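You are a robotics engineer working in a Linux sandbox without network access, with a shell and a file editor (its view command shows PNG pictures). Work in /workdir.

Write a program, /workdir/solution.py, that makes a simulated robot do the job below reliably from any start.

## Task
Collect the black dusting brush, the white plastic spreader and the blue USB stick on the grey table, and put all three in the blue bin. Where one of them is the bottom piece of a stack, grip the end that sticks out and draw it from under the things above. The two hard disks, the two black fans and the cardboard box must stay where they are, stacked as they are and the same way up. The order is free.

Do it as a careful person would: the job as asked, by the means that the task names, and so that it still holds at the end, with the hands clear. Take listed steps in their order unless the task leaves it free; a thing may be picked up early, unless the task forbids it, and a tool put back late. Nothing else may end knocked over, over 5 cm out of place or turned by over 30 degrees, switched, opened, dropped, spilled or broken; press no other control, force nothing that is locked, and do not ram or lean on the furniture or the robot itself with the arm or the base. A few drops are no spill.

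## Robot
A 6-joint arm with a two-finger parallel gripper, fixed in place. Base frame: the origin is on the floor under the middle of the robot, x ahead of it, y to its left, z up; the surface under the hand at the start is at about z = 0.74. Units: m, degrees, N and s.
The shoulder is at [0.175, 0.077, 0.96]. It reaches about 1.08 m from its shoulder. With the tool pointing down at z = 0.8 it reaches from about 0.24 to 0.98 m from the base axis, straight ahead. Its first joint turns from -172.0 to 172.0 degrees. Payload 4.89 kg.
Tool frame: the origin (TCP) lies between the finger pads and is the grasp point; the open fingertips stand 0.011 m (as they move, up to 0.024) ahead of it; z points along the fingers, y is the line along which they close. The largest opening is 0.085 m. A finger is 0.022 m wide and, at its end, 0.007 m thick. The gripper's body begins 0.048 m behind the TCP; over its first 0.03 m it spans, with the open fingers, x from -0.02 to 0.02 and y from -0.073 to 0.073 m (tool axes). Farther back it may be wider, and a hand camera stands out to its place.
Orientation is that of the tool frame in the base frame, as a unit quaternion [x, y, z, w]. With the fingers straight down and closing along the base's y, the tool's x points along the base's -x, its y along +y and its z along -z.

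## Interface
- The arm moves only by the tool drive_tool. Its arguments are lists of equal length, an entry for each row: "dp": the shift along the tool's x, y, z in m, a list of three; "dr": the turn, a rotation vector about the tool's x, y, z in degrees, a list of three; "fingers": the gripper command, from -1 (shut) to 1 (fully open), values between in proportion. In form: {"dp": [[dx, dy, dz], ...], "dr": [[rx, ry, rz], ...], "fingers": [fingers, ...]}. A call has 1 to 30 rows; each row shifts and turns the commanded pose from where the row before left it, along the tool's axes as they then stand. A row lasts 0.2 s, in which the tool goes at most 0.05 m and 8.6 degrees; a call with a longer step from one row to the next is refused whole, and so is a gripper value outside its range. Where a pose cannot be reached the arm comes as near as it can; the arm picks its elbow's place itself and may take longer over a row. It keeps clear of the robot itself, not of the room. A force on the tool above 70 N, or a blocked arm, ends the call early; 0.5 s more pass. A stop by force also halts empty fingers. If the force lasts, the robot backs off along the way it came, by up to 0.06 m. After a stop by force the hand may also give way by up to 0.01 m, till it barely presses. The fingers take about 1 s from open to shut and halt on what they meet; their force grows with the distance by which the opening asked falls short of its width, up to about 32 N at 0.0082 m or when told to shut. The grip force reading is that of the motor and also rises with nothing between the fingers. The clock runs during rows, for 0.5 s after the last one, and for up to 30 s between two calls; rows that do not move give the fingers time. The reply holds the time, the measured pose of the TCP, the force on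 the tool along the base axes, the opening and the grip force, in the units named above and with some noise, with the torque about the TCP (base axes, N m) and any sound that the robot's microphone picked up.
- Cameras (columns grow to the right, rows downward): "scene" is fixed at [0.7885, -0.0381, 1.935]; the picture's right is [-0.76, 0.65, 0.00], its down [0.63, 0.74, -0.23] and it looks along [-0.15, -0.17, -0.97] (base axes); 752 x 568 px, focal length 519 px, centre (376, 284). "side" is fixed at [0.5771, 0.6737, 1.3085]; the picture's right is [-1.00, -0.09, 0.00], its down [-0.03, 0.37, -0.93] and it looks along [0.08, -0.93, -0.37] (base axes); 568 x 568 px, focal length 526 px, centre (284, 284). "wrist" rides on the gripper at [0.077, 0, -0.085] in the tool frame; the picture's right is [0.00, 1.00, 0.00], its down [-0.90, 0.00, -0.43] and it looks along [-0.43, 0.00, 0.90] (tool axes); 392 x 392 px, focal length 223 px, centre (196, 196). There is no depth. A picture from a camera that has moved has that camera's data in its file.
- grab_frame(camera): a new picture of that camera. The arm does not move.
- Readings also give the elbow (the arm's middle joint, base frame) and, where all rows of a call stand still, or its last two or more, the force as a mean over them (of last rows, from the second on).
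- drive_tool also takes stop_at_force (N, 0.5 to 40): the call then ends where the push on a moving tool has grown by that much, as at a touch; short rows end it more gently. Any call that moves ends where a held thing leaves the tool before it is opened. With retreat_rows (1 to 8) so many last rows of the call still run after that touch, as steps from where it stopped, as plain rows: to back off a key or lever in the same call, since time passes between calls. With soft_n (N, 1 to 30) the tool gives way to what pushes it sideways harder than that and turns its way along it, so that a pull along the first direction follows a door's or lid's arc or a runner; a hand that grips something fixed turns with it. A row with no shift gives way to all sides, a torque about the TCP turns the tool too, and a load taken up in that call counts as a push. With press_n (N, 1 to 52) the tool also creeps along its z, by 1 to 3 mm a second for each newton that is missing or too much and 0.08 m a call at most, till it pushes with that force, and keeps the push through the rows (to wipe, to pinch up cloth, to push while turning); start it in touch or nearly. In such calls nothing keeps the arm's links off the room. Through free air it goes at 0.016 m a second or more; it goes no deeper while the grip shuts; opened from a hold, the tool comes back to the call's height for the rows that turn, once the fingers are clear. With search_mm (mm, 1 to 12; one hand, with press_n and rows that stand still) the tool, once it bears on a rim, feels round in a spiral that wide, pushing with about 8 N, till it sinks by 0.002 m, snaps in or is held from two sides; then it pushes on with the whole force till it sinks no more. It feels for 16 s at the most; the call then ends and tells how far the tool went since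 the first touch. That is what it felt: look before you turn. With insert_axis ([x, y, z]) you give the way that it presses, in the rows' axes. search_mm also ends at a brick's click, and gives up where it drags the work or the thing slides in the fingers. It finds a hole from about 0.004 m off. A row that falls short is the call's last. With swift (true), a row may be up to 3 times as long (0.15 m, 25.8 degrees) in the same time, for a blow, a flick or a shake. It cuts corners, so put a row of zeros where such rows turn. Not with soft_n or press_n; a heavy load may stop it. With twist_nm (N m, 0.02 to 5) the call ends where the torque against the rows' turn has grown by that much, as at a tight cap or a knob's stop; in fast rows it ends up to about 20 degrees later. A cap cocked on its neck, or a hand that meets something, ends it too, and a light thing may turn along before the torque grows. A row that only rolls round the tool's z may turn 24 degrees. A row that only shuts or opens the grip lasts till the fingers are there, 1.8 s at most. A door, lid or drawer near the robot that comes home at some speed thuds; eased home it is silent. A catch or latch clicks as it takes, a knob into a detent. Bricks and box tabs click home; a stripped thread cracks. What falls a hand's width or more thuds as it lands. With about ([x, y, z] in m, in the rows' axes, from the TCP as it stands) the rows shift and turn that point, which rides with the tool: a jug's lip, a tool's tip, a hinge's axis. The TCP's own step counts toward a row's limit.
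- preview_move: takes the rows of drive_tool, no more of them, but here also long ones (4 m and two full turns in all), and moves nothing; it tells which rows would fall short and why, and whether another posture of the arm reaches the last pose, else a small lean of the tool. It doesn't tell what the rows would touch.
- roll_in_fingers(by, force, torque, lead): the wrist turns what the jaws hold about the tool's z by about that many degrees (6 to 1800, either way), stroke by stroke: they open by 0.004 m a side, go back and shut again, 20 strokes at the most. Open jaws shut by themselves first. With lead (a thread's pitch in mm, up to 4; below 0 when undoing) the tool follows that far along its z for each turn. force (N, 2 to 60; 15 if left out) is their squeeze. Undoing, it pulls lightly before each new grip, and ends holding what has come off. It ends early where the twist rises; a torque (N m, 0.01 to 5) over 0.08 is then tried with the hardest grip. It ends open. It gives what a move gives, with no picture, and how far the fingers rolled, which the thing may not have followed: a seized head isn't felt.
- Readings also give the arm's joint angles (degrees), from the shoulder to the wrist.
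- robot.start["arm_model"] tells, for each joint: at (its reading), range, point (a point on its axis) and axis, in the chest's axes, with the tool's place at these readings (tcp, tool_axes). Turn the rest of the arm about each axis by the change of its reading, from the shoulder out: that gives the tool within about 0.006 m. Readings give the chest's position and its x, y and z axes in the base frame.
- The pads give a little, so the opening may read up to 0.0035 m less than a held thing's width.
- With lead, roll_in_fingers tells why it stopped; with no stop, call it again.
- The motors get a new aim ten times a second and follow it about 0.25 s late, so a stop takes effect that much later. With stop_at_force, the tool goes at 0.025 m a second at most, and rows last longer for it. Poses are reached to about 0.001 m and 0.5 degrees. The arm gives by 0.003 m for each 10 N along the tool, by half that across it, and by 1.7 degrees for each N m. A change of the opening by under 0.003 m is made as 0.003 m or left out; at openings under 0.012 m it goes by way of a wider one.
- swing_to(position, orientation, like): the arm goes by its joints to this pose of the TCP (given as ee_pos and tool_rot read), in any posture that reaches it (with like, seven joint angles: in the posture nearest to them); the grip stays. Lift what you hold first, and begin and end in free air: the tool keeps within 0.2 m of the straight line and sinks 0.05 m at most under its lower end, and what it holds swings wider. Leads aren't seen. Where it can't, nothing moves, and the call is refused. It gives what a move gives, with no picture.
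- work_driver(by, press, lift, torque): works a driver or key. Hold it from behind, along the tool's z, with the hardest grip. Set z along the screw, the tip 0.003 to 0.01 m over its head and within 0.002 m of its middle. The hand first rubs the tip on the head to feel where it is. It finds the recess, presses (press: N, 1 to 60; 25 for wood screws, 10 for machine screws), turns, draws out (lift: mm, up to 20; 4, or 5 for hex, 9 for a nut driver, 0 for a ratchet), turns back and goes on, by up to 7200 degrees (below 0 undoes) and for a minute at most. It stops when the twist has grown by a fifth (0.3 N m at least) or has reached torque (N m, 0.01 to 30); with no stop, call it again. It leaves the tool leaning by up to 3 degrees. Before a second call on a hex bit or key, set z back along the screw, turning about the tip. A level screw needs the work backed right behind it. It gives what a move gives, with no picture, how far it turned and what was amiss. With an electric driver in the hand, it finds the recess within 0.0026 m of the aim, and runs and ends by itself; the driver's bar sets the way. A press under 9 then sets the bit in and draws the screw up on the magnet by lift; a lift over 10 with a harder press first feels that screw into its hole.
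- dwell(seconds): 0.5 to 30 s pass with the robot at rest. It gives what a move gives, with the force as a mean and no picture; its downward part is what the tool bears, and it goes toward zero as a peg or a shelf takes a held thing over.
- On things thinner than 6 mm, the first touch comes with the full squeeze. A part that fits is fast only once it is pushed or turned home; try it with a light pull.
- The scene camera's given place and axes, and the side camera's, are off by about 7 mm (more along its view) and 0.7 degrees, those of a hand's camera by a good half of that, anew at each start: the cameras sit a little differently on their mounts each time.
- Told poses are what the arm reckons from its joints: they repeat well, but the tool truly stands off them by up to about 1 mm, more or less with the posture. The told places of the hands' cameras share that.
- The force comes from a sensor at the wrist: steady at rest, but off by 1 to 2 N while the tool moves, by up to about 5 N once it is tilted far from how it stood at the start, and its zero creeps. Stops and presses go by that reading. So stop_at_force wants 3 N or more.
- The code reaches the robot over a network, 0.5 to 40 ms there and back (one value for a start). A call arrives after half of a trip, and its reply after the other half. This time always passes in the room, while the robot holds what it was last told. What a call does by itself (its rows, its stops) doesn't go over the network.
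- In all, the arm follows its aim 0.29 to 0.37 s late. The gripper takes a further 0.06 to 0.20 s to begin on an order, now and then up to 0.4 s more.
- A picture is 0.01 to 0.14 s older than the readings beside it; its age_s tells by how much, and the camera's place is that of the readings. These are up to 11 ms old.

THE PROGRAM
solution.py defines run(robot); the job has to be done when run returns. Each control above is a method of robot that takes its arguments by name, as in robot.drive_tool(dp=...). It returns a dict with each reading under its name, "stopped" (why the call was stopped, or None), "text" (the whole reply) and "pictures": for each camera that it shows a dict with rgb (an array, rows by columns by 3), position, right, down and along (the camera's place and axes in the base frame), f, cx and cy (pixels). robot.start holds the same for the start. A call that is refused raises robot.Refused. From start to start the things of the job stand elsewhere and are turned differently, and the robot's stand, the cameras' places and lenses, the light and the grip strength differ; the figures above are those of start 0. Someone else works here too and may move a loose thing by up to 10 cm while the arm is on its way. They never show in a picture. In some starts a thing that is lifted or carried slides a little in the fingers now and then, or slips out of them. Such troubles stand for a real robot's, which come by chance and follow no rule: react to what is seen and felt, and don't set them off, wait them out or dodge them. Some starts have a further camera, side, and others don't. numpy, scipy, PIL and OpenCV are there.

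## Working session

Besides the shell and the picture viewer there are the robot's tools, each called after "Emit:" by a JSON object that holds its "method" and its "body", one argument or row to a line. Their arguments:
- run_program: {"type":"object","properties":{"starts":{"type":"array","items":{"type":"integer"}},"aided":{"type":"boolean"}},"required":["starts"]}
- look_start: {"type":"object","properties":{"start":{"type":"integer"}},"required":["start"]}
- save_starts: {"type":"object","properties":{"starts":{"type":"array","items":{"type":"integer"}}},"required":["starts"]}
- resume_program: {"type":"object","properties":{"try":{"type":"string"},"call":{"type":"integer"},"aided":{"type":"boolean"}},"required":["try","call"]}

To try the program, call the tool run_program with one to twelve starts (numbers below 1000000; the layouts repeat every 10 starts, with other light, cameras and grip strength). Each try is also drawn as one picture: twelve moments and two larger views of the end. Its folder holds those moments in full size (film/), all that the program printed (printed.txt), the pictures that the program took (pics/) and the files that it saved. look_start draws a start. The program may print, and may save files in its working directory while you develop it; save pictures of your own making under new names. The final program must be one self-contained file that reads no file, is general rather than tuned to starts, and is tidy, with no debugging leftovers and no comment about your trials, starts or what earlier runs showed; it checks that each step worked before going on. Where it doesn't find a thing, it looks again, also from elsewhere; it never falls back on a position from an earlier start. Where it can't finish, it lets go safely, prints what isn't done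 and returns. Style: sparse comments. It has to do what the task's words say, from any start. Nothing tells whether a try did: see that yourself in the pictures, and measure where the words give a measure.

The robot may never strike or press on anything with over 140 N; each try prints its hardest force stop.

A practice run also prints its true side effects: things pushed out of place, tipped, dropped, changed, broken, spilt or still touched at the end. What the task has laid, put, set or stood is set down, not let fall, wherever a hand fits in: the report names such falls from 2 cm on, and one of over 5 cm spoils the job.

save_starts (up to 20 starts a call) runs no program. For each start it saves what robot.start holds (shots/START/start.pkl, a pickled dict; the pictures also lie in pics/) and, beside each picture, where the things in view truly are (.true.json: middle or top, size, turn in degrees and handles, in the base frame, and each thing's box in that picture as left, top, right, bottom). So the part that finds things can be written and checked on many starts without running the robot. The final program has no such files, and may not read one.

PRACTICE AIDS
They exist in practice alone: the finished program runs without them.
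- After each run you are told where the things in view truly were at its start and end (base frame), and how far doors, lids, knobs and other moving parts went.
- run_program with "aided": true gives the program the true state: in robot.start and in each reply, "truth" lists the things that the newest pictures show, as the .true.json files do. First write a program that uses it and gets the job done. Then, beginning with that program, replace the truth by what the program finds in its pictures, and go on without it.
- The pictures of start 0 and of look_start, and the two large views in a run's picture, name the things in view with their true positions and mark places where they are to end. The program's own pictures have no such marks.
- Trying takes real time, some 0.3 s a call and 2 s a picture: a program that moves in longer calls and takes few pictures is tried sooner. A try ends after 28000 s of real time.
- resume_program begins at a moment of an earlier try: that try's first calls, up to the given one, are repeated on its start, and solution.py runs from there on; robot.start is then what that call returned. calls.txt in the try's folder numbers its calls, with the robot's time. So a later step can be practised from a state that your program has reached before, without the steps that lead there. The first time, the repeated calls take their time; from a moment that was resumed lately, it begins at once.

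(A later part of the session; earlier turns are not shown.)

```bash
cd /workdir && ls -la . src dev && cat src/a_geometry.py
```

```text
.:
total 68
drwxr-xr-x  8 agent agent  4096 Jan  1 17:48 .
drwxr-xr-x 22 root  root   4096 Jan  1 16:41 ..
drwxr-xr-x  2 agent agent  4096 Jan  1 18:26 dev
drwxr-xr-x  2 agent agent  4096 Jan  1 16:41 pics
drwxr-xr-x 21 agent agent  4096 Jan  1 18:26 runs
drwxr-xr-x 22 agent agent  4096 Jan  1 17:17 shots
-rw-r--r--  1 agent agent 34744 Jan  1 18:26 solution.py
drwxr-xr-x  2 agent agent  4096 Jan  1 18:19 src
drwxr-xr-x  3 agent agent  4096 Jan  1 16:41 start0

dev:
total 56
drwxr-xr-x 2 agent agent 4096 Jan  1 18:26 .
drwxr-xr-x 8 agent agent 4096 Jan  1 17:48 ..
-rw-r--r-- 1 agent agent 3312 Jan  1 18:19 aided.py
-rw-r--r-- 1 agent agent 2128 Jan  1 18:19 ba.py
-rw-r--r-- 1 agent agent  517 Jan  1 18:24 brief.py
-rw-r--r-- 1 agent agent 1405 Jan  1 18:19 data.py
-rw-r--r-- 1 agent agent 1517 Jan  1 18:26 drag.py
-rw-r--r-- 1 agent agent 1801 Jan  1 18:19 lib0.py
-rw-r--r-- 1 agent agent 2781 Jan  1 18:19 logger.py
-rw-r--r-- 1 agent agent 1265 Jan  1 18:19 meas.py
-rw-r--r-- 1 agent agent  718 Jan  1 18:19 mont.py
-rw-r--r-- 1 agent agent 1860 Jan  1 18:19 t_plan.py
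-rw-r--r-- 1 agent agent 2446 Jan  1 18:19 t_scene.py
-rw-r--r-- 1 agent agent  901 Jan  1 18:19 t_track.py

src:
total 68
drwxr-xr-x 2 agent agent  4096 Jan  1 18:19 .
drwxr-xr-x 8 agent agent  4096 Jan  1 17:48 ..
-rw-r--r-- 1 agent agent 11335 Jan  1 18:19 a_geometry.py
-rw-r--r-- 1 agent agent  9276 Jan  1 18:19 b_vision.py
-rw-r--r-- 1 agent agent  8318 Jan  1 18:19 c_planning.py
-rw-r--r-- 1 agent agent  4298 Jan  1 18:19 d_motion.py
-rw-r--r-- 1 agent agent  5938 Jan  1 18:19 e_room.py
-rw-r--r-- 1 agent agent  6909 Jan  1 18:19 f_job.py
"""Draws the brush, the spreader and the USB stick clear of their stacks and sets them down in the blue bin."""
from copy import copy
from dataclasses import dataclass, replace
from functools import cached_property
from itertools import product

import cv2
import numpy as np
from scipy.spatial.transform import Rotation

UP = np.array([0.0, 0.0, 1.0])
TABLE_Z = 0.74


# ---------------------------------------------------------------- shapes

def polygon_border(corners, spacing):
    """Points along a counter-clockwise polygon and their outward normals, as complex numbers."""
    points, normals = [], []
    for corner, edge in zip(corners, np.roll(corners, -1) - corners):
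        count = max(round(abs(edge) / spacing), 3) if abs(edge) > 0.006 else 0
        points += [corner + edge * (i + 1) / (count + 1) for i in range(count)]
        normals += [-1j * edge / abs(edge)] * count
    return np.array([points, normals], np.complex64)


@dataclass(frozen=True)
class Shape:
    """An upright prism, mirrored about its x axis. Its pose is (x, y, z of its foot, yaw)."""
    name: str
    outline: tuple              # (x, half width) from end to end
    height: float
    tone: tuple                 # weights of log red, green and blue that make it stand out
    contrast: float             # a clear step in that tone
    grain: float                # step of a search for it
    period: int = 360           # degrees after which it looks the same
    shown: float = np.inf       # x up to which it has that tone
    front: float = 0.0          # of an open box, which is known by its rim: the height of its low +x end
    labels: tuple = ()          # (x0, x1, y0, y1) of patches on its top that show better than its outline

    @property
    def half(self):
        return self.outline[-1][0]

    def half_width(self, x):
        return np.interp(x, *np.transpose(self.outline))

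    def points(self):
        xs = np.linspace(-self.half, self.half, 9)
        return np.array([(x, s * self.half_width(x), z) for x in xs for s in (-1, 1) for z in (0, self.height)])

    @cached_property
    def border(self):
        """Points on the edges that it is known by, their normals, and the heights of the foot and the top there."""
        if self.labels:
            patches = [np.array([x0, x1, x1, x0]) + 1j * np.array([y0, y0, y1, y1]) for x0, x1, y0, y1 in self.labels]
            points, normals = np.hstack([polygon_border(corners, 0.01) for corners in patches])
            return points, normals, np.float32(self.height), np.float32(self.height)
        side = np.array([complex(x, -y) for x, y in self.outline])
        corners = np.concatenate([side, side[::-1].conj()])
        points, normals = polygon_border(corners, np.abs(np.roll(corners, 1) - corners).sum() / 44)
        if self.front:
            rim = np.where(normals.real > 0.9, self.front, self.height).astype(np.float32)
            return points, normals, rim, rim
        return points, normals, np.float32(0), np.float32(self.height)


@dataclass(frozen=True)
class Thing(Shape):
    """A flat thing to be collected; its x axis runs from its free end to its head."""
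    grips: tuple = ()           # places along x for the fingers, the best first
    width: float = 0.0          # between the fingers


def oblong(length, width):
    return (-length / 2, width / 2), (length / 2, width / 2)


BLUE, ORANGE, DARK, LIGHT = (-1.0, 0.0, 1.0), (1.0, 0.0, -1.0), (0.0, -0.3, -0.7), (0.0, 0.3, 0.7)
TABLE = Shape("table", oblong(1.2, 0.695), 0.0, BLUE, 0.12, 0.03, period=180)
BIN = Shape("bin", oblong(0.228, 0.145), 0.125, BLUE, 0.28, 0.008, front=0.066)
BOX = Shape("box", oblong(0.17, 0.2), 0.055, ORANGE, 0.25, 0.012, period=180)
FANS = Shape("fans", oblong(0.119, 0.119), 0.025, DARK, 0.45, 0.01, period=90)
DISKS = Shape("disks", oblong(0.102, 0.147), 0.052, LIGHT, 0.15, 0.005,
              labels=((-0.04, 0.04, -0.02, 0.062), (0.011, 0.041, -0.059, -0.043)))
STACKS = (BOX, FANS, DISKS)

BRUSH = Thing("dusting brush", ((-0.0775, 0.005), (-0.013, 0.0068), (0.018, 0.0148), (0.0775, 0.016)), 0.008,
              DARK, 0.5, 0.003, shown=0.017, grips=(-0.028, -0.045, -0.06), width=0.021)
SPREADER = Thing("spreader", ((-0.041, 0.004), (0.0189, 0.004), (0.019, 0.008), (0.041, 0.008)), 0.005,
                 (1.0, 0.3, -0.3), 0.13, 0.002, grips=(-0.017, -0.028, -0.003), width=0.008)
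STICK = Thing("USB stick", ((-0.029, 0.009), (0.0149, 0.009), (0.015, 0.0062), (0.029, 0.0062)), 0.009,
              BLUE, 0.35, 0.003, shown=0.0149, grips=(-0.009, -0.018, 0.002), width=0.018)

# What the hand keeps clear of, as blocks of (half length, half width, height).
BLOCKS = {BOX: ((0.085, 0.1, 0.055),),
          DISKS: ((0.051, 0.0735, 0.053),),
          FANS: ((0.06, 0.06, 0.026), (0.04, 0.04, 0.049)),
          BIN: ((0.118, 0.075, BIN.height),)}
BIN_FLOOR = 0.004
BIN_INSIDE = np.array([0.104, 0.066])       # half length and half width at its floor
BIN_FLARE = 0.0035


def turn(axis, angle):
    return Rotation.from_rotvec(np.multiply.outer(angle, np.eye(3)["xyz".index(axis)])).as_matrix()


def unit(v):
    return v / np.linalg.norm(v, axis=-1, keepdims=True)


def to_world(pose, points):
    return points @ turn("z", pose[3]).T + pose[:3]


def to_local(pose, points):
    return (points - pose[:3]) @ turn("z", pose[3])


def top(shape):
    return TABLE_Z + BLOCKS[shape][-1][2]


def block_corners(block):
    return np.array(list(product((-block[0], block[0]), (-block[1], block[1]), (0, block[2]))))


def block_distance(pose, blocks, points):
    """Signed distance from points to blocks that stand on the table."""
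    local = to_local(pose, points)
    local[..., :2] = np.abs(local[..., :2])
    beyond = local[..., None, :] - np.array(blocks)
    return (np.linalg.norm(np.maximum(beyond, 0), axis=-1) + np.minimum(beyond.max(-1), 0)).min(-1)


# ---------------------------------------------------------------- hand and arm

def linkage_angle(opening):
    return np.arcsin(opening / 0.1143 - 0.101)


def fingertip(opening):
    """How far the fingertips stand ahead of the TCP."""
    return 0.011 + 0.05715 * (np.cos(linkage_angle(opening)) - 0.766)


def hand_parts(opening):
    """Convex pieces of the hand in the tool frame, each as two outlines that are joined corner to corner."""
    def slab(x, y0, y1, z):
        return [(-x, y0, z), (x, y0, z), (x, y1, z), (-x, y1, z)]

    def ring(radius, z):
        return [(radius * np.cos(a), radius * np.sin(a), z) for a in np.arange(12) * np.pi / 6]

    y, tip = opening / 2, fingertip(opening)
    crank = np.radians(33.2) - linkage_angle(opening)
    ky, kz = 0.0306 + 0.0317 * np.cos(crank), -0.0839 + 0.0317 * np.sin(crank)
    side = [(slab(0.011, y, y + 0.0075, tip), slab(0.011, y, y + 0.0135, tip - 0.008)),
            (slab(0.011, y, y + 0.0135, tip - 0.008), slab(0.011, y, y + 0.0145, tip - 0.038)),
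            (slab(0.0135, y + 0.012, y + 0.029, tip - 0.04), slab(0.009, ky - 0.01, ky + 0.0075, kz + 0.004)),
            (slab(0.0125, ky - 0.01, ky + 0.0075, kz + 0.002), slab(0.0125, 0.025, 0.042, -0.09)),
            (slab(0.0195, y + 0.001, y + 0.014, tip - 0.037), slab(0.0195, 0.005, 0.02, -0.078))]
    camera = [(0.1, -0.099), (0.09, -0.077), (0.065, -0.091), (0.075, -0.115)]
    parts = [np.array(part) * (1, s, 1) for part in side for s in (-1, 1)]
    return parts + [np.array(part) for part in (
        (slab(0.0175, -0.02, 0.02, -0.048), slab(0.0175, -0.042, 0.042, -0.085)),
        (ring(0.03, -0.085), ring(0.0385, -0.1)),
        (ring(0.0385, -0.1), ring(0.0385, -0.16)),
        (slab(0.005, -0.006, 0.006, -0.123) + np.array([0.037, 0, 0]),
         slab(0.005, -0.006, 0.006, -0.098) + np.array([0.07, 0, 0])),
        [[(x, y, z) for x, z in camera] for y in (-0.014, 0.014)])]


def hand_points(opening):
    points = []
    for a, b in hand_parts(opening):
        count = int(np.linalg.norm(a - b, axis=1).max() / 0.012) + 2
        points.append(np.linspace(a, b, count).reshape(-1, 3))
    return np.concatenate(points)


def tool_rotation(yaw, pitch=0.0):
    """Fingers down and the camera toward yaw; a positive pitch raises the camera's side."""
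    return turn("z", yaw) @ turn("x", np.pi) @ turn("y", pitch)


class Kinematics:
    """Closed-form model of the arm in its elbow-up posture."""

    def __init__(self, start):
        model = start["arm_model"]
        first, _, _, elbow, wrist1, wrist2, _ = np.array(model["point"])
        angle = np.radians(model["at"][0])
        plane = np.array([[np.cos(angle), np.sin(angle), 0], UP])
        self.origin = first + start["chest position"]
        self.upper = np.linalg.norm(plane @ (elbow - first))
        self.fore = np.linalg.norm(plane @ (wrist1 - elbow))
        self.offset = (wrist2 - first) @ np.cross(UP, plane[0])
        to_tcp = model["tcp"] - wrist2
        self.hand = to_tcp @ np.array(model["axis"][6])
        self.link = abs(to_tcp @ np.array(model["axis"][5]))
        self.limits = np.radians(np.delete(model["range"], 2, axis=0))

    def joints(self, position, rotation):
        z = rotation[..., 2]
        centre = position - self.hand * z - self.origin
        radius = np.maximum(np.linalg.norm(centre[..., :2], axis=-1), self.offset)
        pan = np.arctan2(centre[..., 1], centre[..., 0]) - np.arcsin(self.offset / radius)
        out = np.stack([np.cos(pan), np.sin(pan), 0 * pan], -1)
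        across = np.cross(UP, out)
        link = unit(np.cross(z, across))
        wrist = centre - self.link * link
        r, h = (wrist * out).sum(-1), wrist[..., 2]
        bend = np.arccos(np.clip((r * r + h * h - self.upper ** 2 - self.fore ** 2) / (2 * self.upper * self.fore), -1, 1))
        lift = np.arctan2(r, h) - np.arctan2(self.fore * np.sin(bend), self.upper + self.fore * np.cos(bend))
        wrist1 = lift + bend + np.arctan2(link[..., 2], (link * out).sum(-1))
        wrist2 = np.arccos(np.clip((z * across).sum(-1), -1, 1))
        roll = np.arctan2((link * rotation[..., 1]).sum(-1), -(link * rotation[..., 0]).sum(-1))
        return np.stack([pan, lift, bend, wrist1, wrist2, roll], -1)

    def frames(self, q):
        """The chain of link ends from the shoulder to the TCP, and the tool's rotation."""
        pan, lift, bend, wrist1, wrist2, roll = q
        base = turn("z", pan)
        across = base[:, 1]
        elbow = self.origin + self.upper * (base @ turn("y", lift))[:, 2]
        wrist = elbow + self.fore * (base @ turn("y", lift + bend))[:, 2]
        flange = base @ turn("y", lift + bend - wrist1)
        rotation = flange @ turn("x", np.pi / 2 - wrist2) @ tool_rotation(np.pi) @ turn("z", roll)
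        shift = self.offset * across
        centre = wrist + shift + self.link * flange[:, 0]
        chain = [self.origin + shift, elbow + shift, elbow, wrist, wrist + shift, centre,
                 centre + self.hand * rotation[:, 2]]
        return np.array(chain), rotation

    def ease(self, position, rotation):
        """Degrees left to the nearest joint limit, a stretched elbow or a folded wrist."""
        q = self.joints(position, rotation)
        low = np.maximum(self.limits[:, 0], np.radians([-180, -180, 8, 0, 30, -180]))
        high = np.minimum(self.limits[:, 1], np.radians([180, 180, 155, 185, 150, 180]))
        return np.degrees(np.minimum(q - low, high - q).min(-1))
```

```bash
cd /workdir && cat src/b_vision.py src/c_planning.py
```

```text
# ---------------------------------------------------------------- vision

PAD_THICK = 0.0013
LINK_RADII = (0.075, 0.075, 0.065, 0.06, 0.06)


@dataclass
class Sighting:
    pose: np.ndarray
    score: float
    share: float        # of its outline that is in sight


class View:
    """A picture and its camera. shift corrects the camera's given place, in its own axes."""

    def __init__(self, picture, shift=(0, 0, 0)):
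        self.axes = np.column_stack([picture[name] for name in ("right", "down", "along")]).astype(np.float32)
        self.origin = (picture["position"] + self.axes @ shift).astype(np.float32)
        self.focal = float(picture["f"])
        self.centre = np.array([picture["cx"], picture["cy"]], np.float32) - 0.5
        self.colours = np.log(cv2.GaussianBlur(picture["rgb"].astype(np.float32), (0, 0), 0.6) + 8)

    def project(self, points):
        local = (points - self.origin) @ self.axes
        return self.focal * local[..., :2] / np.maximum(local[..., 2:], 0.01) + self.centre

    def read(self, pixels):
        """Log colours at an array of pixels; NaN where nothing is in sight."""
        return cv2.remap(self.colours, pixels.astype(np.float32), None, cv2.INTER_LINEAR, borderValue=(np.nan,) * 3)

    def sample(self, places, heights):
        return self.read(self.project(np.stack(np.broadcast_arrays(places.real, places.imag, heights), -1)))

    def hide(self, points):
        if ((points - self.origin) @ self.axes[:, 2]).min() > 0.01:
            hull = cv2.convexHull(self.project(points).round().astype(np.int32))
            cv2.fillConvexPoly(self.colours, hull, (np.nan,) * 3)

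    def hide_hand(self, position, rotation, opening):
        for part in hand_parts(opening):
            self.hide(part.reshape(-1, 3) @ rotation.T + position)

    def hide_arm(self, chain):
        ball = unit(np.array([p for p in product((-1, 0, 1), repeat=3) if any(p)]))
        for a, b, radius in zip(chain, chain[1:], LINK_RADII):
            self.hide(np.concatenate([a + radius * ball, b + radius * ball]))

    def without(self, poses):
        """A copy in which the shapes at these poses are hidden."""
        view = copy(self)
        view.colours = self.colours.copy()
        for shape, pose in poses.items():
            for block in BLOCKS[shape]:
                view.hide(to_world(pose, block_corners(block)))
        return view

    def rate(self, shape, poses, reach):
        """For each pose, how clearly the outline shows (at best 1) and the share of it that is in sight."""
        points, normals, foot, crest = shape.border
        poses = poses.astype(np.float32)
        spin = np.exp(1j * poses[:, 3:])
        places, outward = poses[:, :1] + 1j * poses[:, 1:2] + spin * points, spin * normals
        # A wall that faces the camera ends the silhouette with its foot, any other with its top.
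        facing = ((complex(*self.origin[:2]) - places) * outward.conj()).real > 0
        heights = poses[:, 2:3] + np.where(facing, foot, crest)
        depth = np.float32(min(reach, shape.outline[0][1]))
        steps = self.sample(places - depth * outward, heights) - self.sample(places + np.float32(reach) * outward, heights)
        marks = steps @ np.float32(shape.tone) / shape.contrast
        other = points.real > shape.shown
        marks[:, other] = np.abs(steps[:, other]).max(-1) / 0.3
        seen = np.isfinite(marks).sum(1)
        return np.nansum(np.tanh(marks), axis=1) / (seen + 2), seen / len(points)

    def finest_reach(self, pose):
        return max(1.5 * np.linalg.norm(pose[:3] - self.origin) / self.focal, 0.0016)

    def judge(self, shape, pose):
        score, share = self.rate(shape, pose[None], self.finest_reach(pose))
        return Sighting(pose, score[0], share[0])

    def search(self, shape, places, z, yaws, least_share, anchor=0.0, near=None):
        """The best fit of a shape whose point at x = anchor lies about at one of the places."""
        def merit(poses, reach):
            score, share = self.rate(shape, poses, reach)
            strayed = 0 if near is None else 2 * offset(shape, poses, near)
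            return score * np.minimum(share / least_share, 1) - strayed

        rough = []
        for yaw in yaws:
            centres = places - anchor * np.exp(1j * yaw)
            poses = np.column_stack(np.broadcast_arrays(centres.real, centres.imag, z, yaw))
            merits = merit(poses, max(shape.grain, self.finest_reach(poses[0])))
            rough.append((merits.max(), *poses[merits.argmax()]))
        poses = np.array(sorted(rough)[-24:])[:, 1:]
        moves = np.array(list(product((0, -1, 1), (0, -1, 1), (0,), (0, -1, 1)))) * (1, 1, 1, 1 / shape.half)
        for step in shape.grain * 0.7 ** np.arange(1, 12):
            tries = poses[:, None] + step * moves
            merits = merit(tries.reshape(-1, 4), max(1.4 * step, self.finest_reach(poses[-1]))).reshape(len(poses), -1)
            poses = tries[np.arange(len(poses)), merits.argmax(1)]
        best = self.judge(shape, poses[merits.max(1).argmax()])
        best.score *= min(best.share / least_share, 1)
        return best

    def find(self, shape, places, z, least_share=0.5):
        if shape in STACKS:
            patch = self.sample(places[:, None] + grid(np.zeros(4), 0.03, 0.03, 0.01), z + shape.height).mean(-1)
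            pattern = np.nan_to_num(np.abs(np.diff(patch)).clip(0, 0.3)).mean(1)
            places = places[np.argsort(-pattern)[:500]] if shape.labels else places[np.isfinite(patch).mean(1) > 0.6]
        yaws = np.radians(np.linspace(0, shape.period, int(np.radians(shape.period) * shape.half / shape.grain / 1.2),
                                      endpoint=False))
        return self.search(shape, places, z, yaws, least_share)

    def find_thing(self, thing, places, z, least_share=0.5):
        """Tries only places that stand out from their surroundings as its handle would."""
        ring = np.append(0, 1.2 * thing.width * np.exp(2j * np.pi * np.arange(8) / 8))
        tones = np.concatenate([self.sample(part[:, None] + ring, z + thing.height / 2) @ thing.tone
                                for part in np.array_split(places, len(places) // 30000 + 1)])
        relief = np.sort(np.nan_to_num(np.tanh((tones[:, :1] - tones[:, 1:]) / thing.contrast), nan=0.3))[:, 2:].mean(1)
        likely = np.argsort(-relief)[:700]
        yaws = np.radians(np.arange(0, 360, 5))
        return self.search(thing, places[likely], z, yaws, least_share, thing.grips[0])

    def refine(self, shape, pose, span, least_share=0.3):
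        yaws = pose[3] + np.radians(np.arange(-9, 10, 3))
        return self.search(shape, grid(pose, span, span, shape.grain / 2), pose[2], yaws, least_share, near=pose)

    def face_bin(self, sighting, span):
        """Of the two ways round that the bin may stand, the one whose mouth covers the blue in the picture best."""
        def cover(candidate):
            pixels = self.project(to_world(candidate.pose, mouth)).round().astype(np.int32)
            return np.nansum(blue * cv2.fillPoly(np.zeros(blue.shape, np.uint8), [pixels], 1))

        x, y = BIN.outline[-1]
        side = np.array([(-x, y, BIN.height), (x, y, BIN.height), (x, y, BIN.front)])
        mouth = np.concatenate([side, side[::-1] * (1, -1, 1)])
        blue = np.tanh((self.colours @ BLUE - 0.65) / 0.2)
        return max(sighting, self.refine(BIN, sighting.pose + (0, 0, 0, np.pi), span), key=cover)


def offset(shape, poses, other):
    """About how far a shape's ends move between poses."""
    return np.linalg.norm(poses[..., :3] - other[:3], axis=-1) + shape.half * np.abs(np.sin((poses[..., 3] - other[3]) / 2))


def grid(pose, half_length, half_width, step):
    """Places that cover a rectangle round a pose, as complex numbers."""
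    x, y = (np.linspace(-half, half, 2 * int(half / step) + 1) for half in (half_length, half_width))
    return complex(*pose[:2]) + np.exp(1j * pose[3]) * (x[:, None] + 1j * y).ravel()


def calibrate_on_pads(view, position, rotation, opening):
    """The hand camera's shift at which the open jaws' dark pads fit the picture, and how clearly they show."""
    y, z = opening / 2, fingertip(opening)
    path = np.array([(-0.011, y, z - 0.036), (-0.011, y, z), (0.011, y, z), (0.011, y + PAD_THICK, z),
                     (0.011, y + PAD_THICK, z - 0.036)])
    edges = np.stack([path[[0, 1, 3]], path[[1, 2, 4]]])
    edges = np.concatenate([edges, edges[::-1] * (1, -1, 1)], axis=1) @ rotation.T + position
    along = unit(np.diff(view.project(edges), axis=0))
    outward = np.tile(along[0, :, ::-1] * (1, -1), (12, 1))
    local = (np.linspace(*edges, 16)[2:-2].reshape(-1, 3) - view.origin) @ view.axes

    shift = np.zeros(3)
    moves = np.array(list(product(range(-5, 6), repeat=3))) * (1, 1, 2)
    for step, reach in ((0.0022, 3.5), (0.0006, 2.0), (0.00015, 1.2)):
        shifts = shift + step * moves
        points = local - shifts[:, None]
        pixels = view.focal * points[..., :2] / points[..., 2:] + view.centre
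        rises = (np.exp(view.read(pixels + reach * outward)) - np.exp(view.read(pixels - reach * outward))).mean(-1)
        merits = np.nan_to_num(np.tanh(rises / 60)).mean(1)
        shift = shifts[merits.argmax()]
    return shift, merits.max()


# ---------------------------------------------------------------- planning

HOVER = BIN.height + 0.07       # of the TCP over the table, when it travels
LOOK_HEIGHT = 0.31
SPREAD = 0.022                  # by which the jaws stand wider than a thing before they shut
RELEASE = 0.01                  # by which they open to let go
RAMP = np.radians(14)
ROOM = 0.013                    # clearance that is wanted round the hand
MIN_ROOM = 0.003
MIN_EASE = 5.0


@dataclass
class Grip:
    """The tool's pose in the frame of the thing that it holds."""
    thing: Thing
    position: np.ndarray
    rotation: np.ndarray

    def tool_pose(self, pose):
        return to_world(pose, self.position), turn("z", pose[3]) @ self.rotation

    def thing_points(self, position, rotation):
        return (self.thing.points() - self.position) @ self.rotation @ rotation.T + position


@dataclass
class Pick:
    grip: Grip
    spread: float
    draw: float
    ramp: float
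    cost: float


@dataclass
class Placing:
    """The tool's pose in the bin's frame."""
    position: np.ndarray
    rotation: np.ndarray
    room: float
    cost: float

    def tool_pose(self, bin_pose):
        return to_world(bin_pose, self.position), turn("z", bin_pose[3]) @ self.rotation


def make_grip(thing, place, side, pitch):
    rotation = tool_rotation(0.0 if side > 0 else np.pi, pitch)
    tip = fingertip(thing.width) * rotation[:, 2]
    height = 0.0007 + 0.011 * abs(np.sin(pitch))
    # A leaning finger meets a thin thing with its lower corner.
    corner = 0.007 * np.clip(pitch / np.radians(15), -1, 1) * side
    return Grip(thing, np.array([place + corner, 0, height]) - tip, rotation)


def covered_length(thing, pose, poses):
    """How far the thing has to go toward its free end till its head is out from under every stack."""
    shifts = np.arange(-0.04, 2 * thing.half, 0.002)
    head = np.array([[(thing.half - s, y * thing.half_width(thing.half), 0.001) for y in (-1, 1)] for s in shifts])
    under = np.zeros(len(shifts), bool)
    for stack in STACKS:
        under |= block_distance(poses[stack], BLOCKS[stack], to_world(pose, head)).min(1) < 0
    return shifts[under].max() if under.any() else shifts[0]


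def drawn_poses(pick, pose):
    """The tool's poses with the handle raised round the head's tip, and after the pull."""
    grip = pick.grip
    pivot = np.array([grip.thing.half, 0, 0])
    tilt = turn("y", pick.ramp)
    raised = pivot + tilt @ (grip.position - pivot)
    rotation = turn("z", pose[3]) @ tilt @ grip.rotation
    return [(to_world(pose, raised - (draw, 0, 0)), rotation) for draw in (0.0, pick.draw)]


def clearance(points, poses, level):
    """The least distance from the points to whatever stands higher than the level."""
    return min(block_distance(pose, BLOCKS[shape], points).min()
               for shape, pose in poses.items() if top(shape) > level + 0.01)


def above(position):
    return np.append(position[:2], TABLE_Z + HOVER)


def pick_options(kinematics, thing, pose, poses):
    """Reachable grips in which the hand stays clear of the stacks and the bin."""
    covered = covered_length(thing, pose, poses)
    draw = covered + 0.02 if covered > -0.015 else 0.0
    ramp = RAMP if covered > 0.008 else 0.0
    pitches = np.radians([0, 8, -8, 16, -16, 24, -24])
    options = []
    for (rank, place), side, pitch in product(enumerate(thing.grips), (-1, 1), pitches):
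        pick = Pick(make_grip(thing, place, side, pitch), SPREAD, draw, ramp, 0.0)
        path = [pick.grip.tool_pose(pose)] + drawn_poses(pick, pose)
        ease = min(min(kinematics.ease(p, r), kinematics.ease(above(p), r)) for p, r in path)
        if ease < MIN_EASE:
            continue
        for pick.spread in (SPREAD, SPREAD / 2):
            openings = (thing.width + pick.spread, thing.width, thing.width)
            points = np.concatenate([hand_points(w) @ r.T + p for w, (p, r) in zip(openings, path)])
            room = clearance(points, poses, pose[2])
            if room > MIN_ROOM:
                pick.cost = (3 * rank + shortfall(room) + max(0, 15 - ease) / 5 + 2 * (pick.spread < SPREAD)
                             + (2 if ramp else 1) * (np.degrees(pitch) / 20) ** 2)
                options.append(pick)
                break
    return sorted(options, key=lambda option: option.cost)


def shortfall(room):
    return (np.maximum(ROOM - room, 0) / 0.003) ** 2


def plan_placing(kinematics, grip, bin_pose, laid, lift=0.0):
    """The best way to stand the held thing on the bin's floor, or None. laid: points of what lies there."""
    thing = grip.thing
    hand = hand_points(thing.width + RELEASE) @ grip.rotation.T
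    body = thing.points() - grip.position
    spine = np.array([(x, 0, thing.height / 2) for x in np.linspace(-thing.half, thing.half, 9)]) - grip.position
    spins = turn("z", np.radians(np.arange(0, 360, 5)))
    shares = np.array(list(product(np.linspace(0, 1, 5), (0, 0.5, 1))))
    best = None
    for dip, roll in product(np.radians([0, 7, -7, 14, -14, 21, -21]), np.radians([0, 10, -10, 20, -20])):
        tilt = turn("y", dip) @ turn("x", roll)
        points = np.concatenate([hand, body]) @ tilt.T
        height = BIN_FLOOR + lift - points[:, 2].min()
        fall = (spine[4] @ tilt.T)[2] + height - BIN_FLOOR - lift - thing.height / 2
        lean = np.degrees(np.arccos(-(tilt @ grip.rotation)[2, 2]))
        fixed = (fall / 0.006) ** 2 + (lean / 40) ** 2
        if fall > 0.015 or lean > 36 or (best and fixed > best.cost):
            continue
        points[:, 2] += height
        points = points[points[:, 2] < BIN.height + 0.01]
        walls = BIN_INSIDE + np.outer(points[:, 2] / BIN.height, (0, BIN_FLARE))
        flat = (points @ spins.transpose(0, 2, 1))[..., :2]
        low, high = (-walls - flat).max(1), (walls - flat).min(1)
        room = ((high - low) / 2).min(1)
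        fits = room > MIN_ROOM
        if not fits.any():
            continue
        room = room[fits]
        keep = np.minimum(room[:, None], (ROOM + 0.004, ROOM))
        low, high = low[fits] + keep, high[fits] - keep
        xy = low[:, None] + (high - low)[:, None] * shares
        positions = np.dstack([xy, np.full(xy.shape[:2], height)])
        turns = (spins[fits] @ tilt)[:, None]
        rotations = turn("z", bin_pose[3]) @ turns @ grip.rotation
        ease = np.minimum(*[kinematics.ease(to_world(bin_pose, positions + up * UP), rotations)
                            for up in (0, HOVER - height)])
        cost = fixed + shortfall(room)[:, None] + np.maximum(20 - ease, 0) / 5 + 0.2 * np.abs(shares - 0.5).sum(1)
        if len(laid):
            lying = (spine @ turns.swapaxes(-1, -2) + positions[:, :, None])[..., :2]
            gaps = np.linalg.norm(lying[..., None, :] - laid[:, :2], axis=-1).min((-1, -2))
            cost += np.clip(2 - gaps / 0.015, 0, 1.5)
        cost[ease < MIN_EASE] = np.inf
        i, j = np.unravel_index(cost.argmin(), cost.shape)
        if cost[i, j] < (best.cost if best else np.inf):
            best = Placing(positions[i, j], turns[i, 0] @ grip.rotation, room[i], cost[i, j])
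    return best


def plan_pick(kinematics, options, bin_pose, laid):
    """The grip that serves best for both taking the thing and setting it down."""
    best, least = None, np.inf
    for pick in options:
        if pick.cost > least:
            break
        placing = plan_placing(kinematics, pick.grip, bin_pose, laid)
        cost = pick.cost + (placing.cost if placing else 100)
        if cost < least:
            best, least = pick, cost
    return best


def plan_look(kinematics, joints, point):
    """A pose near these joint angles from which the hand's camera looks down on the point, or None."""
    across = unit(np.cross(point - kinematics.origin, UP))
    leans, yaws = np.radians(list(product((0, 15, 30), range(0, 360, 15)))).T
    rotations = Rotation.from_rotvec(np.outer(leans, across)).as_matrix() @ turn("z", yaws) @ tool_rotation(0.0)
    positions = point - rotations @ (0.025, 0, LOOK_HEIGHT)
    ease = kinematics.ease(positions, rotations)
    way = np.abs(kinematics.joints(positions, rotations) - joints).max(1)
    best = np.argmin(4 * leans + np.maximum(25 - ease, 0) / 5 + 0.3 * way)
    return (positions[best], rotations[best]) if ease[best] > MIN_EASE else None
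```

```bash
cd /workdir && cat src/d_motion.py src/e_room.py src/f_job.py
```

```text
# ---------------------------------------------------------------- motion

OPEN = 0.085


def finger_command(opening):
    return float(np.clip(2 * opening / OPEN - 1, -1, 1))


class Setback(Exception):
    """A step did not come out as planned."""


class Arm:
    def __init__(self, robot):
        self.robot = robot
        self.state = robot.start
        self.kinematics = Kinematics(robot.start)
        self.fingers = 1.0

    @property
    def position(self):
        return np.array(self.state["ee_pos"])

    @property
    def rotation(self):
        return Rotation.from_quat(self.state["tool_rot"]).as_matrix()

    @property
    def opening(self):
        return self.state["opening"]

    @property
    def joints(self):
        return np.radians(np.delete(self.state["joint angles"], 2))

    def drive(self, shifts, turns, **options):
        """Runs the rows and tells whether something stopped them."""
        for i in range(0, len(shifts), 30):
            dp, dr = (np.asarray(rows[i:i + 30], float).tolist() for rows in (shifts, turns))
            self.state = self.robot.drive_tool(dp=dp, dr=dr, fingers=[self.fingers] * len(dp), **options)
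            if self.state["stopped"]:
                return True
        return False

    def follow(self, poses, step, **options):
        shifts, turns = [], []
        position, rotation = self.position, self.rotation
        for goal, aim in poses:
            twist = Rotation.from_matrix(rotation.T @ aim).as_rotvec()
            count = int(max(np.linalg.norm(goal - position) / step, np.degrees(np.linalg.norm(twist)) / 8)) + 1
            for i in range(count):
                axes = rotation @ Rotation.from_rotvec(twist * i / count).as_matrix()
                shifts.append((goal - position) @ axes / count)
                turns.append(np.degrees(twist) / count)
            position, rotation = goal, aim
        still = [np.zeros(3)] * 2
        return self.drive(shifts + still, turns + still, **options)

    def move(self, position, rotation, step=0.04):
        self.follow([(position, rotation)], step)
        self.check_arrival(position)

    def check_arrival(self, position):
        if self.state["stopped"] or np.linalg.norm(self.position - position) > 0.015:
            raise Setback(f"the arm fell short ({self.state['stopped']})")

    def feel(self, position, rotation, step=0.003, force=4):
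        """Goes toward a pose and tells whether it touched something on the way."""
        return self.follow([(position, rotation)], step, stop_at_force=force)

    def rise(self, height):
        """Goes straight up to this height, or as near to it as the arm reaches."""
        for z in np.arange(height, self.position[2] + 0.004, -0.01):
            position = np.append(self.position[:2], z)
            if self.kinematics.ease(position, self.rotation) > -5:
                self.follow([(position, self.rotation)], 0.025)
                return

    def travel(self, position, rotation):
        """Crosses free air on a straight line, turning the hand the way that its joints allow."""
        start, begin = self.position, self.joints
        end = self.kinematics.joints(position, rotation)
        count = int(max(np.linalg.norm(position - start) / 0.04, np.degrees(np.abs(end - begin).max()) / 7)) + 1
        poses = []
        for share in np.arange(1, count) / count:
            chain, aim = self.kinematics.frames(begin + share * (end - begin))
            point = start + share * (position - start)
            if self.kinematics.ease(point, aim) < 0:
                point = np.append(chain[-1, :2], max(point[2], chain[-1, 2]))
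            poses.append((point, aim))
        self.follow(poses + [(position, rotation)], 0.045)
        self.check_arrival(position)

    def set_jaws(self, opening):
        self.fingers = finger_command(opening)
        self.drive(np.zeros((1, 3)), np.zeros((1, 3)))

    def holds(self, thing):
        return self.fingers == -1 and thing.width * 0.45 < self.opening < thing.width * 1.35 + 0.004

    def look_at(self, point):
        """Brings the hand's camera high over a point, and tells whether it could."""
        pose = plan_look(self.kinematics, self.joints, point)
        if pose:
            self.travel(*pose)
        return bool(pose)


# ---------------------------------------------------------------- the room

CLEAR = 0.66        # the score from which a fit is believed


class Room:
    """Where the table, the bin and the stacks stand, kept up to date by looking."""

    def __init__(self, arm):
        self.arm = arm
        self.shift, self.pad_fit = np.zeros(3), 0.3
        self.table = None
        self.afar = {}          # poses as the scene camera has them
        self.poses = {}         # the same, corrected by the hand's camera
        self.checked = set()

    def view(self, camera):
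        arm = self.arm
        picture = arm.robot.grab_frame(camera=camera)["pictures"][camera]
        view = View(picture)
        if camera == "scene":
            view.hide_arm(arm.kinematics.frames(arm.joints)[0])
        else:
            if arm.opening > 0.08:
                shift, fit = calibrate_on_pads(view, arm.position, arm.rotation, arm.opening)
                if fit > self.pad_fit:
                    self.shift, self.pad_fit = shift, fit
            view = View(picture, self.shift)
        view.hide_hand(arm.position, arm.rotation, arm.opening)
        return view

    def places(self, shape):
        length, width = TABLE.outline[-1]
        margin = min(shape.half, shape.outline[0][1])
        return grid(self.table, length - margin, width - margin, shape.grain)

    def look_over(self):
        """Takes a scene picture and searches it for whatever is unknown or no longer where it was."""
        view = self.view("scene")
        if self.table is None:
            sighting = view.find(TABLE, grid(np.zeros(4), 1.2, 1.2, TABLE.grain), TABLE_Z)
            if sighting.score < 0.4:
                return view
            self.table = sighting.pose
        for shape in (BIN, *STACKS):
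            needed = CLEAR
            if shape in self.afar:
                before = view.judge(shape, self.afar[shape])
                if before.share < 0.4 or before.score > 0.55:
                    continue
                needed = max(CLEAR, before.score + 0.2)
            others = {other: pose for other, pose in self.afar.items() if other is not shape}
            sighting = view.without(others).find(shape, self.places(shape), TABLE_Z)
            if sighting.score > needed:
                self.afar[shape] = self.poses[shape] = sighting.pose
                self.checked.discard(shape)
        return view

    def look_close(self):
        """Takes a picture from the hand and corrects the poses of what it shows well."""
        view = self.view("wrist")
        for shape, pose in self.poses.items():
            known = shape in self.checked
            if (known or shape is not BIN) and view.judge(shape, pose).share > 0.33:
                sighting = view.refine(shape, pose, 0.012 if known else 0.04)
                if sighting.score > 0.76:
                    self.poses[shape] = sighting.pose
                    self.checked.add(shape)
        return view

    def check_bin(self):
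        """Looks down on the bin to learn just where it stands and which end is its low front."""
        if not self.arm.look_at(self.poses[BIN][:3]):
            raise Setback("the bin is out of reach")
        view = self.view("wrist")
        sighting = view.face_bin(view.refine(BIN, self.poses[BIN], 0.045), 0.045)
        if sighting.score < CLEAR:
            self.checked.discard(BIN)
            raise Setback("the bin is not where it was seen")
        self.poses[BIN] = sighting.pose
        self.checked.add(BIN)
        return view

    def lookouts(self):
        """Points all over the reachable part of the table."""
        bearings = np.radians(np.arange(-90, 91, 30))
        for radius, turns in ((0.45, bearings), (0.75, bearings[::-1])):
            for rotation in turn("z", turns):
                point = np.append((self.arm.kinematics.origin + radius * rotation[:, 0])[:2], TABLE_Z)
                if self.table is None:
                    if rotation[0, 0] > 0.7:
                        yield point
                elif block_distance(self.table, ((*TABLE.outline[-1], 0),), point) < 0.05:
                    yield point

    def survey(self):
        """Looks, with the arm in other places if need be, till the bin and all stacks are known."""
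        view = self.look_over()
        for point in self.lookouts():
            if len(self.poses) == len(BLOCKS):
                break
            if self.arm.look_at(point):
                view = self.look_over()
        if len(self.poses) < len(BLOCKS):
            raise Setback("not seen: " + ", ".join(shape.name for shape in BLOCKS if shape not in self.poses))
        return view

    def spot(self, view, thing, poses):
        """The thing's pose on the table or on top of a stack, or None. poses: the rest, as this view has them."""
        best = view.without(poses).find_thing(thing, self.places(thing), TABLE_Z)
        if best.score < CLEAR and thing is STICK:
            for stack in STACKS:
                places = grid(poses[stack], *BLOCKS[stack][0][:2], thing.grain)
                sighting = view.without({BIN: poses[BIN]}).find_thing(thing, places, top(stack))
                best = max(best, sighting, key=lambda candidate: candidate.score)
        return best.pose if best.score > CLEAR else None

    def spot_from_afar(self, view, thing):
        pose = self.spot(view, thing, self.afar)
        if pose is not None:
            nearest = min(self.afar, key=lambda shape: np.linalg.norm(self.afar[shape][:2] - pose[:2]))
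            pose[:2] += self.poses[nearest][:2] - self.afar[nearest][:2]
        return pose

    def shows_in_bin(self, view, thing):
        pose = self.poses[BIN]
        looks = replace(thing, shown=-np.inf) if thing is STICK else thing
        places = grid(pose, *BIN_INSIDE, thing.grain)
        sighting = view.find_thing(looks, places, TABLE_Z + BIN_FLOOR)
        return sighting.score > CLEAR


# ---------------------------------------------------------------- the job

ORDER = (STICK, SPREADER, BRUSH)
TRIES = 10


class Job:
    def __init__(self, robot):
        self.arm = Arm(robot)
        self.room = Room(self.arm)
        self.laid = {}          # for each thing in the bin, its points in the bin's frame

    def taken_floor(self):
        return np.concatenate([np.zeros((0, 3)), *self.laid.values()])

    def sightings(self, thing):
        """Yields poses at which the thing seems to lie, looking from ever new places; ends if it lies in the bin."""
        arm, room = self.arm, self.room
        view = room.survey()
        if BIN not in room.checked:
            room.check_bin()
        yield room.spot_from_afar(view, thing)
        view = room.check_bin()
        if room.shows_in_bin(view, thing):
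            self.laid[thing] = np.zeros((0, 3))
            return
        yield room.spot(view, thing, room.poses)
        for point in room.lookouts():
            if arm.look_at(point):
                yield room.spot(room.look_close(), thing, room.poses)
                yield room.spot_from_afar(room.look_over(), thing)

    def plan(self, thing, pose):
        kinematics, poses = self.arm.kinematics, self.room.poses
        return plan_pick(kinematics, pick_options(kinematics, thing, pose, poses), poses[BIN], self.taken_floor())

    def line_up(self, thing, pose):
        """Hovers over the thing till the hand's camera has it where it was planned for; None if it is not there."""
        arm, room = self.arm, self.room
        for _ in range(4):
            pick = self.plan(thing, pose)
            if pick:
                position, rotation = pick.grip.tool_pose(pose)
                arm.travel(above(position), rotation)
            elif not arm.look_at(pose[:3]):
                raise Setback("it lies out of reach")
            planned, pose = pose, room.spot(room.look_close(), thing, room.poses)
            if pose is None:
                return None
            if offset(thing, pose, planned) < 0.006:
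                return self.plan(thing, pose), pose
        raise Setback("it does not lie still")

    def take(self, pick, pose):
        arm, grip, thing = self.arm, pick.grip, pick.grip.thing
        position, rotation = grip.tool_pose(pose)
        arm.fingers = finger_command(thing.width + pick.spread)
        arm.travel(above(position), rotation)
        arm.move(position + 0.065 * UP, rotation)
        if arm.feel(position + 0.013 * UP, rotation, 0.005, 6):
            raise Setback("the hand met something on its way down")
        sighting = self.room.view("wrist").without(self.room.poses).refine(thing, pose, 0.008)
        if sighting.score < 0.5 or offset(thing, sighting.pose, pose) > 0.008:
            raise Setback("it is no longer between the fingers")
        pose = sighting.pose
        position, rotation = grip.tool_pose(pose)
        arm.move(position + 0.013 * UP, rotation, 0.005)
        touched = arm.feel(position - 0.009 * UP, rotation, 0.002)
        # The fingertips advance as they shut.
        advance = (fingertip(arm.opening) - fingertip(thing.width)) * rotation[2, 2]
        error = arm.position[2] + advance + 0.0008 - position[2]
        if not touched or error > 0.004:
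            raise Setback("the fingers did not come down beside it")
        pose[2] += error
        arm.move(*grip.tool_pose(pose))
        arm.set_jaws(0.0)
        self.check_hold(thing)
        raised, drawn = drawn_poses(pick, pose)
        if pick.ramp:
            arm.move(*raised, 0.004)
            self.check_hold(thing)
        if pick.draw:
            # A brisk pull leaves what lies on top behind, where a slow one takes it along.
            arm.move(*drawn, 0.045 if pick.ramp else 0.01)
        arm.rise(TABLE_Z + HOVER)
        self.check_hold(thing)

    def check_hold(self, thing):
        if not self.arm.holds(thing):
            raise Setback("it is not in the fingers")

    def put(self, grip):
        """One try at standing the held thing on the bin's floor."""
        arm, room, thing = self.arm, self.room, grip.thing
        room.look_over()
        if BIN not in room.checked:
            room.check_bin()
        placing = plan_placing(arm.kinematics, grip, room.poses[BIN], self.taken_floor())
        if not placing:
            raise Setback("the hand finds no way into the bin")
        position, rotation = placing.tool_pose(room.poses[BIN])
        arm.travel(above(position), rotation)
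        if room.look_close().judge(BIN, room.poses[BIN]).score < 0.6:
            room.checked.discard(BIN)
            raise Setback("the bin has moved")
        position, rotation = placing.tool_pose(room.poses[BIN])
        arm.move(position + (BIN.height + 0.015) * UP, rotation)
        self.check_hold(thing)
        touched = arm.feel(position - 0.01 * UP, rotation, 0.005)
        self.check_hold(thing)
        if touched and arm.position[2] - position[2] > 0.015:
            touched = arm.feel(position - 0.01 * UP, rotation, 0.003, 6)
            self.check_hold(thing)
        if not touched or arm.position[2] - position[2] > 0.02:
            room.checked.discard(BIN)
            raise Setback("it did not come to rest on the bin's floor")
        arm.set_jaws(arm.opening + RELEASE)
        self.laid[thing] = grip.thing_points(placing.position, placing.rotation)[::2]

    def collect(self, thing):
        arm, grip, trouble = self.arm, None, None
        for _ in range(TRIES):
            try:
                arm.rise(TABLE_Z + HOVER)
                if not (grip and arm.holds(thing)):
                    grip = None
                    arm.set_jaws(OPEN)
                    lined_up = next(filter(None, (self.line_up(thing, pose) for pose in self.sightings(thing)
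                                                  if pose is not None)), None)
                    if not lined_up:
                        return None if thing in self.laid else "it is nowhere to be seen"
                    pick, pose = lined_up
                    if not pick:
                        return "there is no room to grip it"
                    grip = pick.grip
                    self.take(pick, pose)
                self.put(grip)
                return None
            except (Setback, arm.robot.Refused) as setback:
                trouble = str(setback)
                print(f"{thing.name}: {trouble}; trying again")
        return trouble


def run(robot):
    job = Job(robot)
    for thing in ORDER:
        trouble = job.collect(thing)
        if trouble:
            print(f"Not done: the {thing.name} is not in the bin, as {trouble}.")
    job.arm.rise(TABLE_Z + HOVER)
    job.arm.set_jaws(OPEN)
    view = job.room.check_bin()
    for thing in ORDER: job.room.shows_in_bin(view, thing)
    view = job.room.look_over()
    for thing in ORDER: job.room.spot_from_afar(view, thing)
```

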